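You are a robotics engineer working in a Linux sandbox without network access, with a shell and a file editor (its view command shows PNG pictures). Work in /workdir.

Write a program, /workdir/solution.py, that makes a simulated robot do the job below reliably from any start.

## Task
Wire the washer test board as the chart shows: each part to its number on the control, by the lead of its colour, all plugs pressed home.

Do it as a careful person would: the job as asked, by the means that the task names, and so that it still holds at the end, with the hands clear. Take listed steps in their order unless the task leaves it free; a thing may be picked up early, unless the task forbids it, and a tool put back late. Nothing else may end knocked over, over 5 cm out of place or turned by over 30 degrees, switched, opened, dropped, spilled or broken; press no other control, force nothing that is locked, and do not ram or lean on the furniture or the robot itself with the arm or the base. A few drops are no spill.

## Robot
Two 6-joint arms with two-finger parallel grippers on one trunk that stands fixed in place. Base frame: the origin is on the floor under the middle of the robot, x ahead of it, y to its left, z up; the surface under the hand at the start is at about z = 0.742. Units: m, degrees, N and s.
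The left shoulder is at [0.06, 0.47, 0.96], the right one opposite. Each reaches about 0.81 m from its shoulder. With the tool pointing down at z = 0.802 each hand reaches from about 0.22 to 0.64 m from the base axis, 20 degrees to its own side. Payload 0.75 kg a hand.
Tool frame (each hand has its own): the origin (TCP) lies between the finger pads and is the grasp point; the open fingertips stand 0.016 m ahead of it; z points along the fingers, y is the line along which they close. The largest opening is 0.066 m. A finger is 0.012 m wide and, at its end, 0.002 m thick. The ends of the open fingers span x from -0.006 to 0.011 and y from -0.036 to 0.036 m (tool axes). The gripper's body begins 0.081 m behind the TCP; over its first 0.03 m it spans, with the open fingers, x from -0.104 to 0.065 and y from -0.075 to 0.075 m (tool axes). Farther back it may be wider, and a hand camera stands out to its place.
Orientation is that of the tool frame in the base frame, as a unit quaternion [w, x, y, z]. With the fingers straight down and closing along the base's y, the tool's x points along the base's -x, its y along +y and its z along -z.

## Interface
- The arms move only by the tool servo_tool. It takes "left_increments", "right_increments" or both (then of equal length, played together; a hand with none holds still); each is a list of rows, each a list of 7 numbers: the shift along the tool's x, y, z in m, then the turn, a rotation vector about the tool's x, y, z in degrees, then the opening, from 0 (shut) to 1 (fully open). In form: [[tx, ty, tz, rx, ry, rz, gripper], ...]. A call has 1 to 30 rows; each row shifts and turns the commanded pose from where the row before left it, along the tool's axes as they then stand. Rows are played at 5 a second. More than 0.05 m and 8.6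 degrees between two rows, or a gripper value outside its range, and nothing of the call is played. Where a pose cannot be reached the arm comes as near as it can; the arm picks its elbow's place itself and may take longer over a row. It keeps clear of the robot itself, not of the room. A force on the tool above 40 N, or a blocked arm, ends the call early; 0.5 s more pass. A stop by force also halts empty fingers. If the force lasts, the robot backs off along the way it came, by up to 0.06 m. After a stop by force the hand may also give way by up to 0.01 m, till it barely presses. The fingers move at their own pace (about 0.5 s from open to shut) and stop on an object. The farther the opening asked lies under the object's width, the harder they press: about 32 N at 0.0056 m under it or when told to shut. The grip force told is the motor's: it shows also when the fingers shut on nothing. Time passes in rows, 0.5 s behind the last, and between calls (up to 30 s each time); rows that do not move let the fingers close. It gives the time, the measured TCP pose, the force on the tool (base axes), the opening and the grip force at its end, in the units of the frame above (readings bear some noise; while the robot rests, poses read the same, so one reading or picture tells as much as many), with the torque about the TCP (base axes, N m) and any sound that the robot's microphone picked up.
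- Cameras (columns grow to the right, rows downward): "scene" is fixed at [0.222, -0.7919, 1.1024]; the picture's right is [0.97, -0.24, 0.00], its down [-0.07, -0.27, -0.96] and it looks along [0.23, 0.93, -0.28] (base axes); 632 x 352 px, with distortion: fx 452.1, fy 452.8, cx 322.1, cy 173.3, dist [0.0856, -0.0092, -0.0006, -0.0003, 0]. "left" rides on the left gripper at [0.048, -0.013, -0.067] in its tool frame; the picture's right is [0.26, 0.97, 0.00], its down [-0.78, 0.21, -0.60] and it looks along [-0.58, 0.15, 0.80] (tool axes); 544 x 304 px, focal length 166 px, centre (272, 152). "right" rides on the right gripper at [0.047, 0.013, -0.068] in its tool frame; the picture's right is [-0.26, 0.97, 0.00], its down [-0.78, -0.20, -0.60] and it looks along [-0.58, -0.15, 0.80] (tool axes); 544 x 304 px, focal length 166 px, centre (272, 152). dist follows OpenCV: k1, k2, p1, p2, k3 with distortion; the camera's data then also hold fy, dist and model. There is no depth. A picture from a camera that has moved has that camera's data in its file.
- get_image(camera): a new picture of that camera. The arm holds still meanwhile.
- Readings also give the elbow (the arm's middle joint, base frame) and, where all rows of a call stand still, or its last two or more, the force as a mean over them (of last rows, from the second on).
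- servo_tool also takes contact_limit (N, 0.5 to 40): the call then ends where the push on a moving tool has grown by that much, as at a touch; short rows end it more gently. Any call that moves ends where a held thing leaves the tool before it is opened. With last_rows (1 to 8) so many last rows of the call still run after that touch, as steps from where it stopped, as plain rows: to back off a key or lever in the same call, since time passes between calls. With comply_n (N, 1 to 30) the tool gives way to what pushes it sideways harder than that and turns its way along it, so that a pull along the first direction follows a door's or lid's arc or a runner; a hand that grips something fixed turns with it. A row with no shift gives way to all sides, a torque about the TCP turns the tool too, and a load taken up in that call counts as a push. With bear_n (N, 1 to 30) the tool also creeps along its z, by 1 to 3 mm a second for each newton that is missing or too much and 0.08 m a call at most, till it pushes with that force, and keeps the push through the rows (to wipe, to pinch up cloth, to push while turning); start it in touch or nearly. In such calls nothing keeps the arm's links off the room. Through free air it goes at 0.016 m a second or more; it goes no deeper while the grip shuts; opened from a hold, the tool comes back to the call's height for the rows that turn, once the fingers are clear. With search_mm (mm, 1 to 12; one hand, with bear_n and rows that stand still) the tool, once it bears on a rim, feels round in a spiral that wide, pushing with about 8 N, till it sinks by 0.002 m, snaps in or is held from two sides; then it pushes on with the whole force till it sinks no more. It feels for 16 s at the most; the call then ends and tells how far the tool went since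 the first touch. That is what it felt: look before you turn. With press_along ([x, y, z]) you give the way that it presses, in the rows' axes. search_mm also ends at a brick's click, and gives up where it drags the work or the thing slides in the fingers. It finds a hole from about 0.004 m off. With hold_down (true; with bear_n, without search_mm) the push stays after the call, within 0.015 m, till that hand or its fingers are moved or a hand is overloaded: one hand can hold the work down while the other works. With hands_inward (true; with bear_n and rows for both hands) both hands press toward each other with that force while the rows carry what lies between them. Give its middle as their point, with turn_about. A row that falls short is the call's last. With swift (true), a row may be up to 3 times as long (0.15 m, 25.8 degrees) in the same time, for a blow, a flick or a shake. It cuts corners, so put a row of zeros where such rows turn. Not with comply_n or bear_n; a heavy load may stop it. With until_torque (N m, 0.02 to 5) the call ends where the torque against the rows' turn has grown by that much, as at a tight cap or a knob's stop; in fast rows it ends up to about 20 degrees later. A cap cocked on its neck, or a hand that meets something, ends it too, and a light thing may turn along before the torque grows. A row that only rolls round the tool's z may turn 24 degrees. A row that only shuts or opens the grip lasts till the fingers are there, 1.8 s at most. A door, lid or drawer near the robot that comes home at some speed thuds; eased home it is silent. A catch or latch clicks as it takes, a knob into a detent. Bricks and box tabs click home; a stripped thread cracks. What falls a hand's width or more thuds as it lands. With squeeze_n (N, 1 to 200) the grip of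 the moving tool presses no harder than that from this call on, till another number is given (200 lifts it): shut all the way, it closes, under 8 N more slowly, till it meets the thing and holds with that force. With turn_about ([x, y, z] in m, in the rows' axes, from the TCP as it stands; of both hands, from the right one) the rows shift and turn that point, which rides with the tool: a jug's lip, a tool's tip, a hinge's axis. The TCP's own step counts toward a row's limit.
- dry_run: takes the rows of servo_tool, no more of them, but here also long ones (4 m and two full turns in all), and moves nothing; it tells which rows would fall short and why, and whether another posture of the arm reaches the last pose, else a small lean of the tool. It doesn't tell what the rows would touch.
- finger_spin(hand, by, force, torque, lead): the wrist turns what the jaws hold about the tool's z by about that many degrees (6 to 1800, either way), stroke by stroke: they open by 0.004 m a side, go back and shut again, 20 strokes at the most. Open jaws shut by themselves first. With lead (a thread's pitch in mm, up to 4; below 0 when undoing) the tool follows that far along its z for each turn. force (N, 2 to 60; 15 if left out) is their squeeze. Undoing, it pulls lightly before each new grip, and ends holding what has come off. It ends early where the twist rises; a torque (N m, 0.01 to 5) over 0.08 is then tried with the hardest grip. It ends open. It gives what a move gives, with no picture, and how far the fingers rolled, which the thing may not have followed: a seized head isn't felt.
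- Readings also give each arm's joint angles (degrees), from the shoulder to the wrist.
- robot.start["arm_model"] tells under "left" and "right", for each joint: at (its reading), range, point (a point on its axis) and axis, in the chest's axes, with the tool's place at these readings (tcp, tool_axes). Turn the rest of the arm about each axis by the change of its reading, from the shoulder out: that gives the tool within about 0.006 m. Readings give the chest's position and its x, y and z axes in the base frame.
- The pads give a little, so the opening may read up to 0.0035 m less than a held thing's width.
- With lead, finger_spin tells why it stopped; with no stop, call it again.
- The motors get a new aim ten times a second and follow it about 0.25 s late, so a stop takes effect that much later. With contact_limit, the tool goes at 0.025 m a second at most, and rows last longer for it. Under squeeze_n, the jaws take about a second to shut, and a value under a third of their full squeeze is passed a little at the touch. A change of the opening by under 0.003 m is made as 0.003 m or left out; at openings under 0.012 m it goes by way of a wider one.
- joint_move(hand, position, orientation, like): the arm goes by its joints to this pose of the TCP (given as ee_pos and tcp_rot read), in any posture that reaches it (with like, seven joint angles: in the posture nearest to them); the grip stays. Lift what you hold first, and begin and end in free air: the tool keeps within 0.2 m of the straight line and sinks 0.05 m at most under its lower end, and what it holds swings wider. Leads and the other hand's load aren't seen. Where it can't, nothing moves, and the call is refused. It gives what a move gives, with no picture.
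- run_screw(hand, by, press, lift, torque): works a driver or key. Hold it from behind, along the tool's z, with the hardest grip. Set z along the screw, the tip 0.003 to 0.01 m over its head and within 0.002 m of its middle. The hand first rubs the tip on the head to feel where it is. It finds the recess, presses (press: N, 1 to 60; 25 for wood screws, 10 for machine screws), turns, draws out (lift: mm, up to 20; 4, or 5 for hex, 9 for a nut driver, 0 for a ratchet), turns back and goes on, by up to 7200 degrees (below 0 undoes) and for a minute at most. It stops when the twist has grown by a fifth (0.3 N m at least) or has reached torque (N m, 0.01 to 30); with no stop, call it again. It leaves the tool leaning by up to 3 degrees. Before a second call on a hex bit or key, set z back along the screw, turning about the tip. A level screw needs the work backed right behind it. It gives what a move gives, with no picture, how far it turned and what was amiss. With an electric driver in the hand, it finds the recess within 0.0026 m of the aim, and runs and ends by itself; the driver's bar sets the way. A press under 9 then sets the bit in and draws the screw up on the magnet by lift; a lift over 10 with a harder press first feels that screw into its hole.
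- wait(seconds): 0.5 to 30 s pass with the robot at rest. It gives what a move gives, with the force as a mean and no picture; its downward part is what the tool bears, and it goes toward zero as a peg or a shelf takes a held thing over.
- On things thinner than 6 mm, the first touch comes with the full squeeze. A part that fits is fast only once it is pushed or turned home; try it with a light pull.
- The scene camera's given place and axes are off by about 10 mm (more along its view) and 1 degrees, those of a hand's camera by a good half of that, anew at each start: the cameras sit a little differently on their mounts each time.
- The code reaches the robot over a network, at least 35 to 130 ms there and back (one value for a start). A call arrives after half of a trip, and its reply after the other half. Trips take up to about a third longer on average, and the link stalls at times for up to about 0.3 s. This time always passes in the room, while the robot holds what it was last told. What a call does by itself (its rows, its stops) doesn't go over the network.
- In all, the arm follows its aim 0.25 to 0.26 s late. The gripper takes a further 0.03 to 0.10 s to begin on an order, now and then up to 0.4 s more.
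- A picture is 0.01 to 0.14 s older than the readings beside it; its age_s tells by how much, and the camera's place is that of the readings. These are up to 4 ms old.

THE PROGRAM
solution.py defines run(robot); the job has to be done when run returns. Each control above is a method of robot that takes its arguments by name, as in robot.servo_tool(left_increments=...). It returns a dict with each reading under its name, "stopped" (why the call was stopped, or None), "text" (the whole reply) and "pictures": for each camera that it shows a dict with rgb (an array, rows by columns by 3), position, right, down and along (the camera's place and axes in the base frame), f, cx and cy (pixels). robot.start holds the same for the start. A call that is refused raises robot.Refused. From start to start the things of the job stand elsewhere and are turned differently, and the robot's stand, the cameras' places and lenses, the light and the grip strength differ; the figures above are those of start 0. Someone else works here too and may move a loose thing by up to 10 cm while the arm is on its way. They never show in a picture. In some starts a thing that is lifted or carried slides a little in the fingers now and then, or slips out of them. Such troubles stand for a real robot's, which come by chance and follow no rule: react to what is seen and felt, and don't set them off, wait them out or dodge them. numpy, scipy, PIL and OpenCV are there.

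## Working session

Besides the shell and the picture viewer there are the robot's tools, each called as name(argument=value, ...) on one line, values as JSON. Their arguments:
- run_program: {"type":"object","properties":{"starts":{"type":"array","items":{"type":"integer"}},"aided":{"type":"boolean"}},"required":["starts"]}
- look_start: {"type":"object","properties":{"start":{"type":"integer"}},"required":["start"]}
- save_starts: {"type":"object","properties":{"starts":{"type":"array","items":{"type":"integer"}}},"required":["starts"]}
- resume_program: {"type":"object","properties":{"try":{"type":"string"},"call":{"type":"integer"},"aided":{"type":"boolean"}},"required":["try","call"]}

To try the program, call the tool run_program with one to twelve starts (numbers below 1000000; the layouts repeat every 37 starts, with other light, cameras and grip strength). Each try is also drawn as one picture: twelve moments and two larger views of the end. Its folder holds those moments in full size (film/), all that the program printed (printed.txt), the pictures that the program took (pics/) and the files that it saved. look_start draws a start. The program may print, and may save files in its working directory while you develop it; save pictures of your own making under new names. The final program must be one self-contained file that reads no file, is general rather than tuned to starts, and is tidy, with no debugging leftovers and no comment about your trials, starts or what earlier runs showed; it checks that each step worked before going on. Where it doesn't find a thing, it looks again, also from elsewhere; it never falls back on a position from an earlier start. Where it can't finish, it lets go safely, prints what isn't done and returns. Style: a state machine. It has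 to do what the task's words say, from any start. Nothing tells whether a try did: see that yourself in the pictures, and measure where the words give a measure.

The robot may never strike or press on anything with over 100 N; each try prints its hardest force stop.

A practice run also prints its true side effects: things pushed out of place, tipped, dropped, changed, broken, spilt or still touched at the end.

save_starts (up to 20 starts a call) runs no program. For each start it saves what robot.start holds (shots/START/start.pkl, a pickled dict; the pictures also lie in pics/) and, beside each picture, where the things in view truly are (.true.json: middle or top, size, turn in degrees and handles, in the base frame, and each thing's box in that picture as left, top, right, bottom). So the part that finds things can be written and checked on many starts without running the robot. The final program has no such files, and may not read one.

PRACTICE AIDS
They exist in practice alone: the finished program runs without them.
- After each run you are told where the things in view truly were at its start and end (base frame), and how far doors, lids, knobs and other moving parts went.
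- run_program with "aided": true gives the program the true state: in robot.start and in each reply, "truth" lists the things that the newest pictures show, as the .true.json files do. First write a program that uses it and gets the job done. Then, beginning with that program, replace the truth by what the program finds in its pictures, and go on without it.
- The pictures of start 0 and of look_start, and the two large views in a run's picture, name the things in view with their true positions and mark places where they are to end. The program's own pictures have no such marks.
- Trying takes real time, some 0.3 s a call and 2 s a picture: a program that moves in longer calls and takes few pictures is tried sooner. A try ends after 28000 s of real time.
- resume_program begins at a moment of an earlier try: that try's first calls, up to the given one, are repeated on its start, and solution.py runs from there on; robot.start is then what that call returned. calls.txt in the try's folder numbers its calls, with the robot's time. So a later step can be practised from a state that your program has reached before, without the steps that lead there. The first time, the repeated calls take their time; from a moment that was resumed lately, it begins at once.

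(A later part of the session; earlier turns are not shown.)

```bash
cd /workdir && ls && ls runs | tail -20 && wc -l src/*.py && cat src/80_job.py
```

```text
dev
pics
runs
shots
solution.py
src
start0
view
022_start6
022_start8
023_start6
024_start1
025_start0
026_start0
027_start0
028_start37
028_start38
028_start39
028_start41
028_start70
028_start72
029_start43
029_start47
029_start54
029_start57
029_start59
029_start64
029_start73
   93 src/10_geometry.py
   67 src/15_kinematics.py
  139 src/20_edges.py
   89 src/30_camera.py
   85 src/40_board.py
   55 src/45_rig.py
  153 src/50_arms.py
  159 src/60_plugs.py
  184 src/70_planner.py
  540 src/80_job.py
 1564 total


# ---------------------------------------------------------------- the job

# The chart: the parts from left to right, each with its lead's colour and its number on the control.
CHART = (("coin drop", "yellow", 2), ("door lock", "red", 1), ("water valve", "blue", 4),
         ("level switch", "green", 5), ("drain pump", "black", 3))
SOCKETS = {colour: ((0, y), (CONTROL_X, CONTROL_YS[number - 1])) for y, (_, colour, number) in zip(PART_YS, CHART)}
ORDER = ("green", "blue", "black", "red", "yellow")
OPEN, WIDE_OPEN = 0.032, 0.044
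SLACK, TAUT = 0.2, 0.22
MOST_TRIES = 6
SURE, POSSIBLE = 0.62, 0.48


class Job:
    """The state machine: each state is a method that returns the next one."""

    def __init__(self, robot):
        self.rig, self.seated, self.begun, self.snapped = Rig(), set(), set(), set()
        self.arms = Arms(robot, self.rig)
        self.plan = Planner(self.arms, self.seated)
        self.loose = {colour: [] for colour in SOCKETS}
        self.tries = {socket: 0 for pair in SOCKETS.values() for socket in pair}
        self.views, self.turns, self.misses = [], [], []
        self.passes, self.mishaps, self.fouled = 0, 0, False
        self.colour = self.socket = self.inserter = None
        self.plug = self.anchor = self.holder = self.held = None

    # Moving about

    def on_board(self, x, y, z):
        return carry(self.rig.board, np.array([[x, y, z]]) * MM)[0]

    def rest_pose(self, hand):
        return tool_pose([0.3, 0.38 * SIDE[hand], 1.02])

    def go(self, goals, pace=1.0):
        """Travel to poses, rising first and sinking last where they lie low."""
        routes = {}
        for hand, goal in goals.items():
            ends = (self.arms.pose(hand), goal)
            level = 0.785 + min(0.13, 0.02 + 0.5 * apart(*ends)[0])
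            routes[hand] = [self.plan.ease(hand, shift((level - end[2, 3]) * Z) @ end)
                            for end in ends if end[2, 3] < level - 0.02] + [goal]
        self.arms.move(routes, pace)

    def rest(self, *hands):
        goals = {hand: self.rest_pose(hand) for hand in hands}
        goals = {hand: pose for hand, pose in goals.items() if apart(self.arms.pose(hand), pose)[0] > 0.05}
        if goals:
            self.go(goals)

    # Looking

    def look_from(self, hand, wish, leeway=0.03):
        self.go({hand: self.plan.ease(hand, wish, leeway)})
        return self.arms.look(hand)

    def scan(self, spot):
        """Three views onto a spot, by the nearer hand."""
        hand = "left" if spot[1] > 0 else "right"
        self.rest(OTHER[hand])
        self.arms.opening[hand] = FULL_GAP
        return [self.look_from(hand, backed(tool_pose(spot, -70 * SIDE[hand], tilt) @ turn(X, lean), 0.17))
                for tilt, lean in ((0, 15), (20, 0), (0, -15))]

    def first_sight(self, hand):
        """Find where the camera sits on this hand, and with it the board."""
        arms, rig, views = self.arms, self.rig, [self.arms.look(hand)]
        told = inverse(forward(hand, views[0].joints)) @ views[0].told_pose
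        for x, y in ((0.3, 0.2), (0.37, 0.05), (0.42, -0.05), (0.32, 0), (0.42, 0.14), (0.34, -0.1)):
            arms.move({hand: tool_pose([x, y * SIDE[hand], 1.03])})
            views.append(arms.look(hand))
            if len(views) > 2:
                rig.mount[hand], share = fit_mount(views, told)
                view = arms.look(hand)
                seen = share > 0.6 and rig.learn(view, find_board(view))
                note("mount", hand, share, seen)  #D
                if seen:
                    return
                del rig.mount[hand]
        raise Mishap("the board was not found")

    def loose_plugs(self, views, colour):
        """The poses of the loose plugs of this colour that the views show best, and how sure that is."""
        found = [locate_plug(views_of(views, place(guess)) or views, colour, guess)
                 for guess in plug_guesses(views, colour, self.rig.board, self.plan.likely)]
        if not found:
            return [], 0
        poses, sureness = (np.array(part) for part in zip(*found))
        sureness -= 0.3 * (1 - self.plan.likely(place(poses)))
        sureness -= 0.04 * sum(norm(place(poses) - miss) < 0.015 for miss in self.misses)
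        note("seen", colour, *[np.r_[place(inverse(self.rig.board) @ p) / MM, s * 100] for p, s in zip(poses, sureness)])  #D
        plugs = []
        for index in np.argsort(-sureness)[:(sureness > sureness.max() - 0.08).sum()]:
            if all(norm(place(poses[index] - other)) > 0.016 for other in plugs):
                plugs.append(poses[index])
        return plugs[:2 - len(self.seated.intersection(SOCKETS[colour]))], sureness.max()

    # Holding

    def held_pose(self):
        if not self.arms.grips(self.holder):
            raise Mishap("the plug has slipped out")
        return self.arms.pose(self.holder) @ self.held

    def measure_held(self, hands):
        """Look at the held plug with these hands' cameras and correct its pose in the grip; gives the views."""
        self.held_pose()
        views = [self.arms.look(hand) for hand in hands]
        expected = squared_up(self.held, self.arms.gap(self.holder))
        held, fit = fit_held(views, self.arms.pose(self.holder), expected)
        note("held", *hands, fit.share, fit.met, place(held)[::2] / MM, grip_angle(held), "moved", grip_roll(held), (place(held) - place(self.held))[::2] / MM, grip_angle(held) - grip_angle(self.held))  #D
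        shot("held", views, self.arms.pose(self.holder) @ held)  #D
        if fit.share > 0.33:
            self.held = squared_up(held, self.arms.gap(self.holder))
        elif len(hands) > 1:
            raise Mishap("the plug is not to be seen between the fingers")
        return views

    def shut_on(self, hand, plug, kinds):
        """Shut a hand on a plug at this pose; False unless the gap tells of one of these kinds of grip."""
        held = inverse(self.arms.pose(hand)) @ plug
        self.arms.grip(hand, 0)
        note("shut", hand, self.arms.gap(hand) / MM, place(held) / MM, grip_angle(held), grip_roll(held))  #D
        if grip_kind(self.arms.gap(hand)) not in kinds:
            return False
        self.holder, self.held = hand, squared_up(held, self.arms.gap(hand))
        return True

    def let_go(self, hand, distance=0.05):
        self.arms.grip(hand, OPEN)
        if hand == self.holder:
            self.holder = None
        self.arms.move({hand: backed(self.arms.pose(hand), distance)}, 0.6)

    def ready(self):
        """Whether the plug is held so that it can be pressed home: by its rear, and at a good angle."""
        pads = carry(inverse(self.held), PAD[None])[0] / MM
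        grips = np.array([inverse(self.held), self.plan.insertion(self.socket)[1]])
        cost, least = self.plan.pressing(self.holder, self.socket, grips)
        return (self.arms.gap(self.holder) > 14 * MM and norm(pads[:2]) < 5.5 and pads[2] < 4
                and 5 < grip_angle(self.held) < 72 and cost < least + 8)

    def rank(self, socket):
        """Of a lead's sockets the one farther to its hand's side comes first: the other end is to lie out there."""
        return 0.3 * socket[0] - SIDE[self.plan.insertion(socket)[0]] * socket[1]

    def root(self):
        """Where the lead is plugged in already, if it is."""
        sockets = self.seated.intersection(SOCKETS[self.colour])
        return self.on_board(*sockets.pop(), 30) if sockets else None

    def free_spot(self, aside):
        """A place on the table this far (mm) to the holder's side, in easy reach and clear of the other leads."""
        spots = np.array([self.on_board(x, SIDE[self.holder] * aside, TABLE_Z) for x in range(-20, 101, 20)])
        others = [plug for colour in SOCKETS if colour != self.colour for plug in self.loose[colour]]
        room = norm(spots[:, None] - np.reshape(others, (-1, 3))).min(1, initial=0.1)
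        away, stretch = norm(spots - self.on_board(*self.socket, 0)), norm(spots - SHOULDER[self.holder])
        return spots[(room - 0.3 * away - 4 * np.maximum(0, stretch - 0.5) ** 2).argmax()]

    # Plugging in

    def depth(self):
        """How far the held plug's tip lies below the socket's mouth; beside the mouth it counts as above it."""
        miss = carry(inverse(self.plan.socket_pose(self.socket)) @ self.held_pose(), TIP * [Z] * MM)[0] - TIP * Z * MM
        return miss[2] if norm(miss[:2]) < 6 * MM else -2 * MM

    def sweep(self):
        """Run the plug's tip round the mouth, just over the rim, to push leads out of the way."""
        hand, pose = self.holder, self.plan.socket_pose(self.socket, 0.7 * MM) @ inverse(self.held)
        corners = np.array([(-7, -5, 0), (7, -5, 0), (7, 5, 0), (-8, 5, 0), (-8, -5, 0)]) * MM
        poses = shift(corners @ self.rig.board[:3, :3].T) @ pose
        for height in (0.012, 0.004):
            self.arms.move({hand: shift(height * Z) @ poses[0]}, 0.3)
        lag = self.arms.lag(hand)
        for pose in poses:
            self.arms.move({hand: pose}, 0.05, lag)
            note("swept", mmdeg(inverse(self.plan.socket_pose(self.socket)) @ self.held_pose())[:3], np.array(self.arms.reply[hand + "_contact_force"]))  #D
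        self.arms.move({hand: shift(0.012 * Z) @ pose}, 0.3, lag)

    def feel_in(self, pose, lag, wary):
        """Set the plug's tip into the mouth, feeling for it if need be; if wary, give up where it lands on a lead."""
        arms, hand = self.arms, self.holder
        for force, wiggles in ((2, 0), (9, 0), (9, 5)):
            if self.depth() < 3 * MM:
                arms.bear(hand, pose, force, lag, wiggles)
                note("pressed", force, "snap" in arms.sounds, mmdeg(inverse(self.plan.socket_pose(self.socket)) @ self.held_pose()), np.array(arms.reply[hand + "_contact_force"]))  #D
            if wary and self.depth() < -1.5 * MM:
                return pose
        if self.depth() > 2.3 * MM:
            return pose
        arms.bear(hand, pose, 0, lag)
        arms.search(hand)
        note("pressed", 9, "search", "snap" in arms.sounds, mmdeg(inverse(self.plan.socket_pose(self.socket)) @ self.held_pose()), np.array(arms.reply[hand + "_contact_force"]))  #D
        self.measure_held([hand])
        return shift(place((self.held_pose() - pose @ self.held) @ shift(TIP * Z * MM))) @ pose

    def press(self, pose, lag, force, wiggles=5):
        """Press down on the held plug from the height that it has got to; a negative force pulls."""
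        sunk = self.arms.pose(self.holder)[2, 3] - pose[2, 3] - 2 * MM * (force > 0)
        self.arms.bear(self.holder, shift(sunk * Z) @ pose, force, lag, wiggles)
        if wiggles: note("pressed", force, "snap" in self.arms.sounds, mmdeg(inverse(self.plan.socket_pose(self.socket)) @ self.held_pose()), np.array(self.arms.reply[self.holder + "_contact_force"]))  #D

    def press_home(self, pose, lag):
        """While the tip is in the mouth, press harder till the plug snaps, and once more; then ease off."""
        for force, depth in ((13, 0.8), (19, 1.8), (24, 2.5), (28, 2.5), (16, 2.5)):
            if "snap" not in self.arms.sounds and depth * MM < self.depth() < 11 * MM:
                self.press(pose, lag, force)
        if "snap" in self.arms.sounds:
            self.press(pose, lag, 18)
        self.press(pose, lag, -3, 0)
        if "snap" in self.arms.sounds:
            self.arms.sounds.remove("snap")
            self.snapped.add(self.socket)

    def pull_out(self, pose, lag):
        """Draw the held plug out of its socket again; False if it does not come."""
        for force in (-10, -16, -22, -27):
            self.press(pose, lag, force)
            if self.depth() < 0:
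                self.arms.move({self.holder: shift(0.03 * Z) @ pose}, 0.3, lag)
                self.arms.sounds.discard("pop")
                return True
        self.press(pose, lag, 3, 0)
        return False

    # States

    def survey(self):
        """Calibrate the cameras and the arms on the board, and note where the leads lie."""
        arms, rig, views = self.arms, self.rig, []
        arms.opening = {hand: FULL_GAP for hand in HANDS}
        arms.move({hand: self.rest_pose(hand) for hand in HANDS})
        for hand, side in SIDE.items():
            self.first_sight(hand)
            for x, y, z, yaw, tilt, roll in ((30, 100, 160, 30, -5, 0), (0, 60, 130, -15, 25, 0),
                                             (70, 80, 170, -70, 0, 0), (-20, 120, 250, -80, 70, 100),
                                             (60, 200, 250, -110, 60, 140), (130, 230, 150, -80, 5, 0),
                                             (30, 260, 140, -95, 0, 0), (-50, 230, 150, -60, 0, 0)):
                wish = tool_pose(np.array([x, y * side, z]) * MM, yaw * side, tilt) @ turn(Z, -roll * side)
                views.append(self.look_from(hand, rig.board @ wish))
                rig.learn(views[-1], doubt=4)
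            note("survey", hand, len(rig.sightings[hand]))  #D
            self.rest(hand)
        for view in views:
            view.pose = rig.tool(view.hand, view.joints) @ rig.mount[view.hand]
        for colour in SOCKETS:
            self.loose[colour] = [place(plug) for plug in self.loose_plugs(views, colour)[0]]
        return self.choose

    def choose(self):
        """Take up the next empty socket, of each lead the outer one first."""
        if "pop" in self.arms.sounds:
            return self.inspect
        for most in (3, MOST_TRIES):
            for colour in ORDER:
                for socket in sorted(SOCKETS[colour], key=self.rank):
                    if socket not in self.seated and self.tries[socket] < most:
                        self.tries[socket] += 1
                        self.colour, self.socket, self.inserter = colour, socket, self.plan.insertion(socket)[0]
                        self.passes, self.mishaps, self.fouled = 0, 0, False
                        note("=====", colour, socket, self.inserter)  #D
                        return self.check if socket in self.begun else self.find
        return self.inspect if self.socket else self.finish

    def find(self):
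        """Look for the lead's loose plugs, first where they were last seen, and choose one."""
        spots = [self.on_board(x, y, TABLE_Z) for x, y in lattice((-30, 140), (-290, -90, 90, 290))]
        if self.loose[self.colour]:
            last = np.mean(self.loose[self.colour], 0)
            spots = sorted([last, *spots], key=lambda spot: norm(spot - last))
        finds = []
        while spots and len(finds) < 12:
            spot = spots.pop(0)
            views = self.scan(spot)
            plugs, sureness = self.loose_plugs(views, self.colour)
            finds.append((sureness, spot, plugs, views))
            if sureness > SURE and min(norm(place(plug) - spot) for plug in plugs) < 0.08:
                break
            if sureness > POSSIBLE and all(norm(place(plugs[0]) - find[1]) > 0.035 for find in finds):
                spots.insert(0, place(plugs[0]))
        sureness, _, plugs, self.views = max(finds, key=lambda find: find[0])
        if sureness < POSSIBLE:
            return self.choose
        plugs.sort(key=lambda plug: self.plan.pick(plug, self.stations())[0])
        self.plug, self.loose[self.colour] = plugs[0], [place(plug) for plug in plugs]
        self.anchor = self.root()
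        if len(plugs) > 1 and norm(place(plugs[1]) - self.on_board(*self.socket, 0)) < SLACK:
            self.anchor = place(plugs[1])
        return self.pick

    def stations(self):
        return {self.inserter: Planner.REAR, OTHER[self.inserter]: Planner.FRONT}

    def pick(self):
        """Close in on the plug, looking on the way, and take it up."""
        arms, plug = self.arms, self.plug
        failures = sum(norm(place(plug) - miss) < 0.03 for miss in self.misses)
        cost, hand, pose = self.plan.pick(plug, self.stations(), whim=4 * failures)
        self.misses.append(place(plug))
        self.rest(OTHER[hand])
        arms.opening[hand] = WIDE_OPEN
        for distance in (0.07, 0.025):
            if cost > UNREACHABLE:
                return self.choose
            if distance > 0.05:
                self.go({hand: backed(pose, distance)})
            else:
                arms.move({hand: backed(pose, distance)}, 0.6)
            self.views = [arms.look(hand), *self.views[:3]]
            plug, sureness = locate_plug(self.views, self.colour, plug)
            shot("pick", self.views[:1], plug)  #D
            cost, hand, pose = self.plan.pick(plug, {hand: self.stations()[hand]}, pose)
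            note("pick", hand, sureness, cost, place(inverse(self.rig.board) @ plug) / MM, plug[2, :3] / DEG, mmdeg(inverse(plug) @ pose)[3:])  #D
            if sureness < POSSIBLE:
                return self.choose
        arms.opening[hand] = (2 * np.abs(pose[:3, 1] @ plug[:3, :3]) @ BODY + 9) * MM
        arms.move({hand: backed(pose, 0.012)}, 0.4)
        arms.move({hand: pose}, 0.3)
        arms.settle(hand, pose, pose[:3, 1])
        if not self.shut_on(hand, plug, ("narrow", "wide")):
            self.let_go(hand)
            return self.choose
        arms.move({hand: backed(pose, 0.06)}, 0.5)
        self.measure_held([hand])
        self.misses.pop()
        return self.meet

    def meet(self):
        """Bring the plug to where the hands can pass it on till the inserter has it by its rear, tip forward."""
        arms, hand = self.arms, self.holder
        lifted = np.array([0.4, 0.12 * SIDE[hand], self.rig.board[2, 3] + 0.48])
        anchor, reach = (lifted, 0.06) if self.anchor is None else (self.anchor, SLACK)
        cost, plug, turns = self.plan.handover(hand, self.held, self.socket, anchor, reach, self.passes)
        self.passes += 1
        if cost > UNREACHABLE or self.passes > 4:
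            note("no handover")  #D
            return self.put_down
        note("meet", cost, place(inverse(self.rig.board) @ plug) / MM, plug[2, :3], norm(place(plug) - anchor), *[self.rig.joints(h, plug @ g) for h, g in [(self.holder, inverse(self.held))] + turns])  #D
        self.plug, self.turns = plug, list(turns)
        pose = plug @ inverse(self.held)
        way = place(pose - arms.pose(hand))
        rise = shift(max(0, way[2]) * 0.4 * Z + 0.3 * way) @ arms.pose(hand)
        arms.move({hand: [self.plan.ease(hand, rise, angle=30), pose]}, 0.8)
        return self.hand_over

    def hand_over(self):
        """The free hand takes the plug; where it shuts on the other's fingers, it tries farther from them."""
        arms, giver = self.arms, self.holder
        hand, grip = self.turns.pop(0)

        def goal(spacing=0.0):
            plug = self.held_pose()
            plug = plug @ turn(Z, 0 if plug[:3, 0] @ self.plug[:3, 0] > 0 else 180)
            return plug @ shift(-np.sign(grip[2, 2]) * spacing * Z) @ grip

        arms.opening[hand] = WIDE_OPEN
        distance, angle = apart(arms.pose(hand), goal())
        route = [backed(goal(), 0.03)]
        if distance > 0.12 or angle > 70:
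            route = [backed(arms.pose(hand), 0.04)] * int(distance < 0.12) + [backed(goal(), 0.09)] + route
        arms.move({hand: route})
        kinds = [("wide", "across", "narrow")[np.digitize(abs(grip_roll(inverse(grip))), (15, 75))]]
        for attempt, spacing in enumerate(np.array([1.5 * ("across" in kinds), 2, 4, 0]) * MM):
            self.measure_held(HANDS)
            pose = goal(spacing)
            arms.move({hand: pose}, 0.3)
            if arms.settle(hand, pose, pose[:3, 1]) and apart(pose, goal(spacing))[0] < 5 * MM:
                if self.shut_on(hand, self.held_pose(), kinds if attempt < 3 else ("narrow", "wide")):
                    break
            arms.grip(hand, WIDE_OPEN)
            arms.move({hand: backed(goal(), 0.03)}, 0.5)
        else:
            raise Mishap("the other hand got no hold of the plug")
        self.let_go(giver)
        if self.turns:
            return self.hand_over
        self.measure_held(HANDS)
        arms.move({giver: [backed(arms.pose(giver), 0.05), self.rest_pose(giver)]})
        return self.carry if self.ready() else self.meet

    def carry(self):
        """Bring the plug over its socket, laying a hanging end of the lead down beside the board."""
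        arms, hand = self.arms, self.holder
        hover = self.plan.socket_pose(self.socket, 0.03) @ inverse(self.held)
        route = []
        if self.anchor is None:
            spot = self.free_spot(min(420, SIDE[hand] * self.socket[1] + 320))
            foot = self.on_board(*self.socket, TABLE_Z)
            self.anchor = foot + 0.22 * unit(spot - foot) + 0.03 * X
            arms.move({hand: [self.plan.ease(hand, shift(0.08 * Z) @ arms.pose(hand)),
                              self.plan.ease(hand, put(hover, spot + 0.4 * Z), 0.02, 40)]}, 0.6)
            arms.wait(6)
            route = [put(hover, spot + 0.15 * Z)]
        self.loose[self.colour] = [self.anchor]
        span = place(hover) - self.anchor
        route.append(shift(max(0.06, np.sqrt(max(0, TAUT ** 2 - norm(span[:2]) ** 2)) - span[2]) * Z) @ hover)
        arms.move({hand: [self.plan.ease(hand, pose, 0.015, 25) for pose in route]}, 0.6)
        arms.wait(2)
        arms.move({hand: hover}, 0.4)
        return self.insert

    def insert(self):
        """Line the plug's tip up with the socket's mouth, clear of leads, and press it in."""
        arms, hand = self.arms, self.holder
        for attempt in range(4):
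            view, = self.measure_held([hand])
            if not self.ready():
                break
            self.rig.learn(view)
            if self.fouled or is_crossed(view, self.rig.board, self.socket):
                self.sweep()
                self.measure_held([hand])
            for height in (0.012, 0.003):
                hover = self.plan.socket_pose(self.socket, height) @ inverse(self.held)
                arms.move({hand: hover}, 0.3)
            arms.settle(hand, hover, Z)
            note("hover", mmdeg(inverse(self.plan.socket_pose(self.socket)) @ arms.pose(hand) @ self.held), arms.joints(hand))  #D
            lag = arms.lag(hand)
            self.begun.add(self.socket)
            self.snapped.discard(self.socket)
            pose = self.feel_in(shift(-6 * MM * Z) @ hover, lag, wary=attempt < 2)
            self.fouled = self.depth() < -1.5 * MM
            self.press_home(pose, lag)
            if self.socket not in self.snapped:
                self.measure_held([hand])
            if self.socket in self.snapped or self.depth() > 3 * MM:
                return self.check
            arms.move({hand: shift(0.025 * Z) @ hover}, 0.3, lag)
            self.begun.remove(self.socket)
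        return self.meet

    def check(self):
        """Let the plug stand and see if it is home; else press anew, and pull it out if a lead is caught under it."""
        arms, hand, socket = self.arms, self.holder or self.inserter, self.socket
        self.rest(OTHER[hand])
        for attempt in range(4):
            self.holder, grip = None, self.plan.regrip(hand, socket)
            arms.grip(hand, OPEN)
            if apart(arms.pose(hand), self.plan.socket_pose(socket) @ grip)[0] > 0.03:
                self.go({hand: backed(self.plan.socket_pose(socket) @ grip, 0.05)})
                arms.move({hand: backed(self.plan.socket_pose(socket) @ grip, 0.015)}, 0.4)
            gap = seat_gap(arms.look(hand), self.rig.board, socket)
            if gap is None:
                gap = 1.7 * MM if socket in self.snapped else 4.5 * MM
            if gap < (1.3 + 0.3 * attempt if socket in self.snapped else attempt - 2) * MM:
                self.seated.add(socket)
                break
            plug = self.plan.socket_pose(socket, gap - 9 * MM)
            arms.move({hand: plug @ grip}, 0.4)
            arms.settle(hand, plug @ grip, Z)
            lag = arms.lag(hand)
            if not self.shut_on(hand, plug, ("wide", "across")):
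                self.loose[self.colour] = [place(plug)]
                break
            if attempt >= 3 - (socket in self.snapped) and self.passes < 5 and self.pull_out(plug @ grip, lag):
                self.passes += 1
                self.begun.remove(socket)
                self.anchor, self.fouled = place(plug), True
                return self.insert
            self.press_home(plug @ grip, lag)
        else:
            self.let_go(hand)
            return self.choose
        self.begun.remove(socket)
        self.let_go(hand)
        return self.choose

    def inspect(self):
        """Look at each seated plug; one that is gone or has come up is taken in hand again."""
        self.arms.sounds.discard("pop")
        self.socket = None
        for hand in HANDS:
            self.rest(OTHER[hand])
            self.arms.opening[hand] = FULL_GAP
            for socket in sorted(self.seated):
                inserter, grip = self.plan.insertion(socket)
                if inserter == hand and self.tries[socket] < MOST_TRIES:
                    wish = backed(self.plan.socket_pose(socket, 0.02) @ grip, 0.035)
                    gaps = (seat_gap(self.look_from(hand, wish @ turn(X, lean), 0.003), self.rig.board, socket)
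                            for lean in (0, 12, -12))
                    if not any(gap is not None and gap < (1 + 0.3 * self.tries[socket]) * MM for gap in gaps):
                        self.seated.remove(socket)
                        self.begun.add(socket)
        note("inspected", len(self.seated))  #D
        return self.choose

    def recover(self):
        """After a mishap: clear the empty hands away, then go on with the held plug or look for it again."""
        self.mishaps += 1
        if self.holder and (self.socket in self.begun or self.mishaps > 2 or not self.arms.grips(self.holder)):
            fallen = place(self.arms.pose(self.holder)) * [1, 1, 0] + self.on_board(0, 0, TABLE_Z) * Z
            self.holder, self.loose[self.colour] = None, [fallen]
        for hand in HANDS:
            if hand != self.holder and apart(self.arms.pose(hand), self.rest_pose(hand))[0] > 0.05:
                self.let_go(hand, 0.08)
                self.rest(hand)
        return self.meet if self.holder else self.choose if self.colour else self.survey

    def put_down(self):
        """Lay the held plug beside the board, or on its bare middle if the lead is too short, to begin anew."""
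        hand, spot, root = self.holder, self.free_spot(245), self.root()
        if root is not None and norm(spot - root) > 0.27:
            spot = self.on_board(55, -100 * SIDE[hand], BOARD_Z)
        self.rest(OTHER[hand])
        wish = tool_pose(spot + 0.05 * Z, heading(spot - SHOULDER[hand]), 20)
        self.go({hand: self.plan.ease(hand, wish, 0.01, 30)}, 0.6)
        self.let_go(hand)
        self.loose[self.colour] = [spot]
        return self.choose

    def finish(self):
        """End with both hands empty and clear of the work."""
        if self.holder:
            self.put_down()
        self.rest(*HANDS)

    def report(self):
        for part, colour, number in CHART:
            for socket, name in zip(SOCKETS[colour], (f"the {part}", f"control {number}")):
                if socket not in self.seated:
                    print(f"Not done: the {colour} lead is not plugged into {name}.")


def run(robot):
    job = Job(robot)
    state, mishaps = job.survey, 0
    state = resume(job, robot) or state  #D
    while state:
        snap(job, state.__name__)  #D
        try:
            state = state()
        except (Mishap, robot.Refused) as mishap:
            print(f"In {state.__name__}: {mishap}")
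            note("MISHAP", state.__name__, mishap)  #D
            mishaps += 1
            state = job.recover if mishaps < 20 else job.finish if mishaps < 24 else None
    job.report()
```

```bash
cd /workdir && cat src/50_arms.py src/70_planner.py
```

```text
# ---------------------------------------------------------------- moving the arms

FULL_GAP = 0.066
# For each joint: how far friction keeps it from its aim (degrees), and its stiffness (N m a degree).
DEAD_BAND = np.array([0.28, 0.65, 0.42, 0.15, 0.12, 0.25])
STIFFNESS = np.array([0.75, 4.6, 4.0, 1.36, 0.65, 0.18])
SHOULDER_STOP = 67.8
WIGGLE = 0.8


class Mishap(Exception):
    """A step did not go as planned."""


def rows_needed(hand, path):
    """The share of a row that each step of a joint path takes at full speed."""
    poses = forward(hand, path)
    shifts, turns = apart(poses[:-1], poses[1:])
    return np.max([shifts / 0.048, turns / 8.4, np.abs(np.diff(path, axis=0)).max(1) / 11], 0) + 1e-6


class Arms:
    """Moves the tools to true poses through servo_tool and keeps track of what each arm has been told."""

    def __init__(self, robot, rig):
        self.robot, self.rig, self.reply = robot, rig, robot.start
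        self.aim = {hand: self.joints(hand) for hand in HANDS}
        self.slack = {hand: np.zeros(6) for hand in HANDS}
        self.opening = {hand: min(FULL_GAP, self.gap(hand)) for hand in HANDS}
        self.sounds = set()

    def joints(self, hand):
        joints = np.delete(np.array(self.reply[hand + "_joint angles"], float), 2)
        miss = self.reply[hand + "_ee_pos"] - place(forward(hand, joints))
        return joints + np.linalg.pinv(jacobian(hand, joints), 0.05) @ miss

    def pose(self, hand):
        return self.rig.tool(hand, self.joints(hand))

    def gap(self, hand):
        return self.reply[hand + "_finger_gap"]

    def grips(self, hand):
        return self.opening[hand] == 0 and self.gap(hand) > 8 * MM

    def lag(self, hand):
        """How far the load keeps the joints from their aim."""
        return self.aim[hand] - self.slack[hand] - self.joints(hand)

    def listen(self, reply):
        for line in reply["text"].splitlines():
            self.sounds.update(sound for sound in ("snap", "pop") if line.startswith("heard") and sound in line)
        return reply

    def look(self, hand):
        picture = self.listen(self.robot.get_image(camera=hand))["pictures"][hand]
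        view = View(picture, hand, self.joints(hand), self.gap(hand))
        view.index = len(SPY.log) - 1  #D
        if hand in self.rig.mount:
            view.pose = self.pose(hand) @ self.rig.mount[hand]
            if not self.grips(hand):
                view.mask_fingers(self.rig.mount[hand])
        return view

    def play(self, paths, **options):
        """One row for each entry of the hands' equally long joint paths; False if the call was stopped."""
        for first in range(0, len(next(iter(paths.values()))), 30):
            for hand, path in paths.items():
                part = np.array([self.aim[hand], *path[first:first + 30]])
                poses = forward(hand, part)
                steps = untwist(inverse(poses[:-1]) @ poses[1:]) / [1, 1, 1, DEG, DEG, DEG]
                opening = float(self.opening[hand] / FULL_GAP)
                options[hand + "_increments"] = [row + [opening] for row in steps.round(8).tolist()]
                for step in np.diff(part, axis=0):
                    self.slack[hand] = np.clip(self.slack[hand] + step, -DEAD_BAND, DEAD_BAND)
                self.aim[hand] = part[-1]
            self.reply = self.listen(self.robot.servo_tool(**options))
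            if self.reply["stopped"] or "out of reach" in self.reply["text"]:
                note("STOP", self.reply["stopped"] or "out of reach")  #D
                for hand in paths:
                    self.aim[hand], self.slack[hand] = self.joints(hand), np.zeros(6)
                return False
        return True

    def follow(self, routes, pace):
        """Take the hands together through their joint waypoints, easing in and out."""
        marks = {hand: np.cumsum([0, *rows_needed(hand, route)]) for hand, route in routes.items()}
        for count in itertools.count(int(max(mark[-1] for mark in marks.values()) / pace) + 1):
            speeds = np.minimum(np.arange(1, count + 1), 3)
            progress = np.cumsum([0, *np.minimum(speeds, speeds[::-1])])
            paths = {hand: np.array([np.interp(progress / progress[-1], mark / mark[-1], angle)
                                     for angle in routes[hand].T]).T for hand, mark in marks.items()}
            if all(rows_needed(hand, path).max() <= pace for hand, path in paths.items()):
                return self.play({hand: path[1:] for hand, path in paths.items()})

    def move(self, goals, pace=1.0, free_lag=None):
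        """Straight to each hand's pose, or through its list of poses, aiming past the joints' friction."""
        routes = {}
        for hand, poses in goals.items():
            now, lag, route = self.joints(hand), self.lag(hand) if free_lag is None else free_lag, [self.aim[hand]]
            for joints in self.rig.joints(hand, np.reshape(poses, (-1, 4, 4))):
                step, now = joints - now, joints
                lag = lag * np.exp(-(norm(step) / 40) ** 2)
                slack = np.where(np.abs(step) > 0.07, 0.9 * DEAD_BAND * np.sign(step), self.slack[hand] / 2)
                route.extend(straight(hand, route[-1], np.clip(joints + lag + slack, *JOINT_LIMITS)))
            routes[hand] = np.array(route)
        if not self.follow(routes, pace):
            raise Mishap(self.reply["stopped"] or "a pose was out of reach")

    def bear(self, hand, pose, force, lag, wiggles=0):
        """Wind up the soft joints till the tool, at this pose, presses straight down; then wiggle the wrist."""
        joints = self.rig.joints(hand, pose)
        sinking = self.rig.joints(hand, shift(-MM * Z) @ pose) - joints
        unloaded = joints + lag + 0.9 * DEAD_BAND * np.tanh(sinking / 0.03)
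        winding = -jacobian(hand, joints)[2] / DEG / STIFFNESS
        aim = unloaded + winding * min(force, max(0, SHOULDER_STOP - unloaded[1]) / winding[1])
        swings = [(0, 0, 0, np.cos(phase), np.sin(phase), 0) for phase in np.arange(wiggles) * 150 * DEG]
        route = np.array([self.aim[hand], aim, *(aim + WIGGLE * np.array(swing) / STIFFNESS for swing in swings), aim])
        route[1:, 1] = np.minimum(route[1:, 1], SHOULDER_STOP)
        self.follow({hand: route}, 0.15)

    def search(self, hand):
        """Let the arm feel for a hole below the tool. If it finds none, a nudge into a stop brings its aim back."""
        aim, down = forward(hand, self.aim[hand]), -self.pose(hand)[2, :3]
        if self.play({hand: [self.aim[hand]] * 4}, bear_n=9, search_mm=4, press_along=down.tolist()):
            self.play({hand: [solve(hand, shift(-3 * MM * Z) @ aim)]}, contact_limit=0.5)
            self.aim[hand] = solve(hand, put(aim, self.reply[hand + "_ee_pos"]))

    def settle(self, hand, pose, loose):
        """Correct the aim till the tool is at the pose, or blocked; a miss along the loose direction counts less."""
        corrections = np.zeros(3)
        for attempt in range(10):
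            now, before = self.pose(hand), self.joints(hand)
            miss = place(now) - place(pose)
            corrections += miss
            if norm(miss - 0.6 * loose * (miss @ loose)) < (1 + 0.1 * attempt) * MM and apart(now, pose)[1] < 1.5:
                break
            if attempt > 1 and norm(corrections) > 18 * MM:
                note("blocked", miss / MM)  #D
                return False
            self.move({hand: pose}, 0.3)
            went = self.joints(hand) - before
            self.slack[hand] = np.where(np.abs(went) > 0.12, DEAD_BAND * np.sign(went), self.slack[hand])
        return True

    def grip(self, hand, gap):
        self.opening[hand] = gap
        self.play({hand: [self.aim[hand]] * 2})

    def wait(self, seconds):
        self.reply = self.listen(self.robot.wait(seconds=seconds))


# ---------------------------------------------------------------- choosing grips and poses

HAND_CORNERS = np.array([(x, y * side, z) for side in (1, -1) for x, y, z in (
    (27, 42, -48), (-25, 42, -50), (66, 32, -62), (32, 75, -81), (-32, 75, -81), (-104, 30, -81),
    (-104, 30, -111), (45, 45, -200), (-45, 45, -200), (5, 32, -15))]) * MM
# Boxes (mm): the table, the board, the control and the parts in the board's frame; the robot's own deck.
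FIXTURES = np.array([[(-900, -900, -900), (900, 900, TABLE_Z)], list(zip(BOARD_XS, BOARD_YS, (-90, BOARD_Z))),
                     [(103, -135, -90), (157, 135, 0)],
                     *([(-13, y - 15, -90), (13, y + 15, 0)] for y in PART_YS),
                     *([(-46, y - 22, -90), (-13, y + 22, 0)] for y in PART_YS)]) * MM
ACROSS = 4
DECK = np.array([[(-900, -900, 0), (160, 900, 830)]]) * MM


def grip_pose(angle, along, across=0.0):
    """A tool in the plug's frame, its pads at a place (mm), the plug's tip turned by angle to its camera."""
    return shift(np.array([across, 0, along]) * MM) @ turn(Y, -angle) @ shift(-PAD)


def grip_angle(held):
    return np.arctan2(held[0, 2], held[2, 2]) / DEG


def grip_roll(held):
    return wrap(np.arctan2(held[1, 0], held[1, 1]) / DEG, 180)


def grip_kind(gap):
    """How shut fingers hold a plug, by the gap between them."""
    return (None, "narrow", "wide", "across", None)[np.digitize(gap / MM, (8, 14, 18.4, 22.5))]


def squared_up(held, gap):
    """The pose of a plug in the tool's frame once the fingers have shut on it to this gap."""
    roll = {"narrow": 90, "wide": 0}.get(grip_kind(gap), grip_roll(held))
    return shift(place(held) * [1, 0, 1]) @ turn(Y, grip_angle(held)) @ turn(Z, roll)


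def backed(poses, distance):
    return poses @ shift(-distance * Z)


def box_distance(points, boxes):
    """The signed distance of points from the nearest box."""
    beyond = np.maximum(boxes[:, 0] - points[..., None, :], points[..., None, :] - boxes[:, 1])
    return (norm(np.maximum(beyond, 0)) + np.minimum(beyond.max(-1), 0)).min(-1)


class Planner:
    """Weighs tool poses by how easily an arm takes them and how clear the hand stays."""

    FRONT, REAR = 11, -4

    def __init__(self, arms, seated):
        self.arms, self.rig, self.seated = arms, arms.rig, seated
        self.random = np.random.RandomState(0)

    def socket_pose(self, socket, height=0.0):
        """The pose of a plug with its tip this high over the socket's mouth."""
        return self.rig.board @ shift(np.array([*socket, TIP[2]]) * MM + height * Z) @ turn(Y, 180)

    def boxes(self):
        plugs = [[(x - 9, y - 12, 0), (x + 9, y + 12, 36)] for x, y in self.seated]
        return np.vstack([FIXTURES, np.reshape(plugs, (-1, 2, 3)) * MM])

    def clearance(self, points):
        """The signed distance of points from the table, the board with all that is on it, and the deck."""
        local = carry(inverse(self.rig.board), points)
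        return np.minimum(box_distance(local, self.boxes()), box_distance(points, DECK))

    def buried(self, points):
        """How far points lie below the top of what is at or right beside them."""
        local, boxes = carry(inverse(self.rig.board), points)[..., None, :], self.boxes()
        beside = np.maximum(boxes[:, 0] - local, local - boxes[:, 1])[..., :2].max(-1)
        return ((boxes[:, 1, 2] - local[..., 2]) * ramp(beside, 2 * MM, 0)).max(-1)

    def likely(self, points):
        """How well each place suits a loose plug, which lies on something and not in it."""
        clearance = self.clearance(points)
        return ramp(clearance, -3 * MM, 3 * MM) - 0.25 * ramp(clearance, 8 * MM, 22 * MM)

    def effort(self, hand, poses, room=0.02):
        corners = carry(poses, HAND_CORNERS)
        local, free = carry(inverse(self.rig.board), corners), self.clearance(corners).min(-1)
        chart = np.max([0.205 + 0.4 * local[..., 2] - 0.9 * local[..., 0], np.abs(local[..., 1]) - 0.27,
                        local[..., 2] - 0.225], 0).min(-1)
        crowding = 4 * np.maximum(0, 1 - free / room) ** 2 + 2 * np.maximum(0, 1 - chart / 0.03)
        return strain(self.rig.joints(hand, poses)) + crowding

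    def ease(self, hand, wish, distance=0.03, angle=15):
        """A pose near the wished one that the arm takes easily."""
        spread = np.array([distance] * 3 + [angle * DEG] * 3)

        def score(values):
            return -self.effort(hand, wish @ twist(values), 0.04) - norm(values / spread) ** 2

        return wish @ twist(climb(score, np.zeros((1, 6)), spread, rounds=10)[0][0])

    def pressing(self, hand, socket, grips):
        """The cost of pressing a plug home by each grip; the shoulder needs room to bear down."""
        poses = self.socket_pose(socket) @ grips
        return self.effort(hand, poses) + (np.maximum(0, self.rig.joints(hand, poses)[..., 1] - 57) / 4) ** 2

    def insertion(self, socket):
        """The hand and the grip that suit a socket best: across the plug's corners only for a far one."""
        angles, rolls = lattice(np.arange(25, 63, 2.5), (0, 32, -32)).T
        grips = turn(Z, rolls) @ grip_pose(angles, self.REAR)
        costs = np.array([self.pressing(hand, socket, grips) - SIDE[hand] * socket[1] / 40 for hand in HANDS])
        costs += ((angles - 30) / 18) ** 2 + ACROSS * (rolls != 0)
        hand, grip = np.unravel_index(costs.argmin(), costs.shape)
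        return HANDS[hand], grips[grip]

    def regrip(self, hand, socket):
        """Some good grip on a plug that stands in its socket."""
        angles, rolls = lattice(np.arange(15, 61, 5), (0, 32, -32)).T
        grips = turn(Z, rolls) @ grip_pose(angles, self.REAR)
        costs = self.pressing(hand, socket, grips) + ((angles - 25) / 25) ** 2 + 2 * (rolls != 0)
        return grips[(costs + self.random.rand(len(costs))).argmin()]

    def pick(self, plug, stations, near=None, whim=0):
        """The cost, hand and tool pose for taking up a lying plug, each hand at its station along it."""
        upright = max((plug @ turn(Z, roll) for roll in range(0, 360, 90)), key=lambda pose: pose[2, 0])
        on_edge = abs(plug[2, 1]) > abs(plug[2, 0])
        upright = shift(np.clip(7.5 * MM - self.clearance(place(plug)[None])[0], -MM, 3 * MM) * Z) @ upright
        angle, lean, flip, rise = lattice(np.arange(37.5, 143, 7.5), np.arange(-40, 41, 5), (0, 180), (0, 3, 6)).T
        fingertips = lattice((-6, 11), (-12.5, 12.5) if on_edge else (-15.5, 15.5), [16]) * MM
        options = []
        for hand, station in stations.items():
            pads = upright @ shift(station * MM * Z) @ turn(Z, lean) @ turn(Y, -angle)
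            poses = shift(np.outer(rise + 0.12 * np.abs(lean), MM * Z)) @ pads @ turn(Z, flip) @ shift(-PAD)
            costs = (self.effort(hand, poses) + strain(self.rig.joints(hand, backed(poses, 0.04))) / 4
                     + (lean / 15) ** 2 + 20 * np.maximum(0, 0.8 + poses[:, 2, 2]) + (rise / (2 + 2 * on_edge)) ** 2
                     + 12 * ramp(self.buried(carry(poses, fingertips)).max(-1), 2 * MM, 11 * MM))
            if station == self.FRONT:
                costs += ((angle - 110) / 20) ** 2 + UNREACHABLE * (angle < 90) + 3 * on_edge * (angle < 120)
            else:
                costs += ((angle - 80) / 30) ** 2 + flip / 150
            costs += whim * self.random.rand(len(costs)) if near is None else (apart(poses, near)[1] / 20) ** 2
            options.append((costs.min() + 2 * whim * self.random.rand(), hand, poses[costs.argmin()]))
        return min(options, key=lambda option: option[0])

    def meeting(self, turns, last, anchor, reach):
        """The cost and plug pose that suit these turns of (hand, grip) and the way on to the last joints."""
        def score(values):
            poses, cost = twist(values), 0
            joints = [self.rig.joints(hand, poses @ grip) for hand, grip in turns]
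            for hand, grip in turns:
                cost += self.effort(hand, poses @ grip, 0.11)
                cost += strain(self.rig.joints(hand, backed(poses @ grip, 0.06))) / 2
            cost += (norm(joints[0] - self.arms.joints(turns[0][0])) + norm(joints[-1] - last)) / 200
            cost += norm(joints[1] - self.arms.joints(turns[1][0])) / 400
            cost += sum((norm(again - joints[0]) / 120) ** 2 for again in joints[2:])
            cost += (np.maximum(0, norm(place(poses) - anchor) - reach) / 0.025) ** 2
            cost += (np.maximum(0, 0.3 - poses[:, 0, 3]) / 0.03) ** 2 + 4 * np.maximum(0, 0.2 - poses[:, 2, 2]) ** 2
            return -cost

        turned = Rotation.random(1200, random_state=self.random).as_rotvec()
        centre = anchor + unit(np.array([0.38, 0, 1.2]) - anchor) * reach
        starts = np.c_[np.tile(centre, (len(turned), 1)), turned]
        starts = starts[np.argsort(-score(starts))[:4]]
        found, scores = climb(score, starts, np.array([0.03] * 3 + [0.2] * 3), rounds=8, brood=40)
        return -scores[0], twist(found[0])

    def handover(self, holder, held, socket, anchor, reach, whim):
        """Where to bring a held plug and the grips by which it gets ready; whim gives other ways a chance."""
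        def facing(first, second):
            return first[:3, 2] @ second[:3, 2] < np.cos(108 * DEG)

        inserter, ready = self.insertion(socket)
        grip, helper = inverse(held), OTHER[inserter]
        last = self.rig.joints(inserter, self.socket_pose(socket) @ ready)
        rolls = turn(Z, np.arange(0, 360, 90))
        readies = rolls[::2] @ ready
        if holder == helper:
            ways = [[(inserter, ready)] for ready in readies if facing(grip, ready)]
            ways = ways or [[(inserter, rear)] for rear in rolls @ grip_pose(45, self.REAR) if facing(grip, rear)]
        else:
            fronts = [*(rolls @ grip_pose(135, self.FRONT)), *(rolls @ grip_pose(165, self.FRONT))]
            ways = [[(helper, front), (inserter, ready)] for front in fronts
                    for ready in readies if facing(grip, front) and facing(front, ready)]
        plans = [(*self.meeting([(holder, grip), *way], last, anchor, reach), way) for way in ways]
        return min(plans, key=lambda plan: plan[0] + whim * self.random.rand(), default=(np.inf, None, None))
```

resume_program(try="029_start47", call=267, aided=true)

```text
start 47: the program ran to its end; ended at 474 s after 31 calls; force stops 0; side effects: red lead a is still touched; picture: runs/030_start47/film.png
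truly, at the start (base frame, m): yellow lead middle [0.62, 0.223, 0.75]; yellow plug middle [0.55, 0.144, 0.754], turned 152.0 degrees; yellow plug middle [0.592, 0.121, 0.754], turned 152.0 degrees; red lead middle [0.279, -0.443, 0.75]; red plug middle [0.289, -0.338, 0.754], turned -18.0 degrees; red plug middle [0.334, -0.353, 0.754], turned -18.0 degrees; blue lead middle [0.355, 0.229, 0.75]; blue plug middle [0.302, 0.137, 0.754], turned 163.0 degrees; blue plug middle [0.348, 0.123, 0.754], turned 163.0 degrees; green lead middle [0.491, -0.482, 0.75]; green plug middle [0.427, -0.398, 0.754], turned 24.0 degrees; green plug middle [0.47, -0.378, 0.754], turned 24.0 degrees; black lead middle [0.439, 0.262, 0.75]; black plug middle [0.4, 0.163, 0.754], turned 171.0 degrees; black plug middle [0.448, 0.156, 0.754], turned 171.0 degrees; wiring chart middle [0.73, -0.093, 0.88], turned -105.0 degrees
truly, at the end (base frame, m): yellow lead middle [0.463, -0.014, 0.812]; yellow plug middle [0.372, 0.027, 0.805], turned 83.0 degrees; yellow plug middle [0.494, -0.08, 0.805], turned 83.0 degrees; red lead middle [0.415, -0.022, 0.818]; red plug middle [0.363, -0.045, 0.845], turned -96.0 degrees; red plug middle [0.377, 0.102, 0.76], turned 32.0 degrees; blue lead middle [0.355, 0.229, 0.75]; blue plug middle [0.302, 0.137, 0.754], turned 163.0 degrees; blue plug middle [0.347, 0.123, 0.754], turned 163.0 degrees; green lead middle [0.432, -0.236, 0.812]; green plug middle [0.346, -0.187, 0.805], turned 83.0 degrees; green plug middle [0.475, -0.236, 0.805], turned 83.0 degrees; black lead middle [0.439, 0.262, 0.75]; black plug middle [0.4, 0.164, 0.754], turned 172.0 degrees; black plug middle [0.448, 0.156, 0.754], turned 171.0 degrees; wiring chart middle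 [0.73, -0.093, 0.88], turned -105.0 degrees
Not done: the red lead is not plugged into the door lock.
Not done: the red lead is not plugged into control 1.
Not done: the blue lead is not plugged into the water valve.
Not done: the blue lead is not plugged into control 4.
Not done: the black lead is not plugged into the drain pump.
Not done: the black lead is not plugged into control 3.
real 61 s, cpu 0 s, pics 16
```

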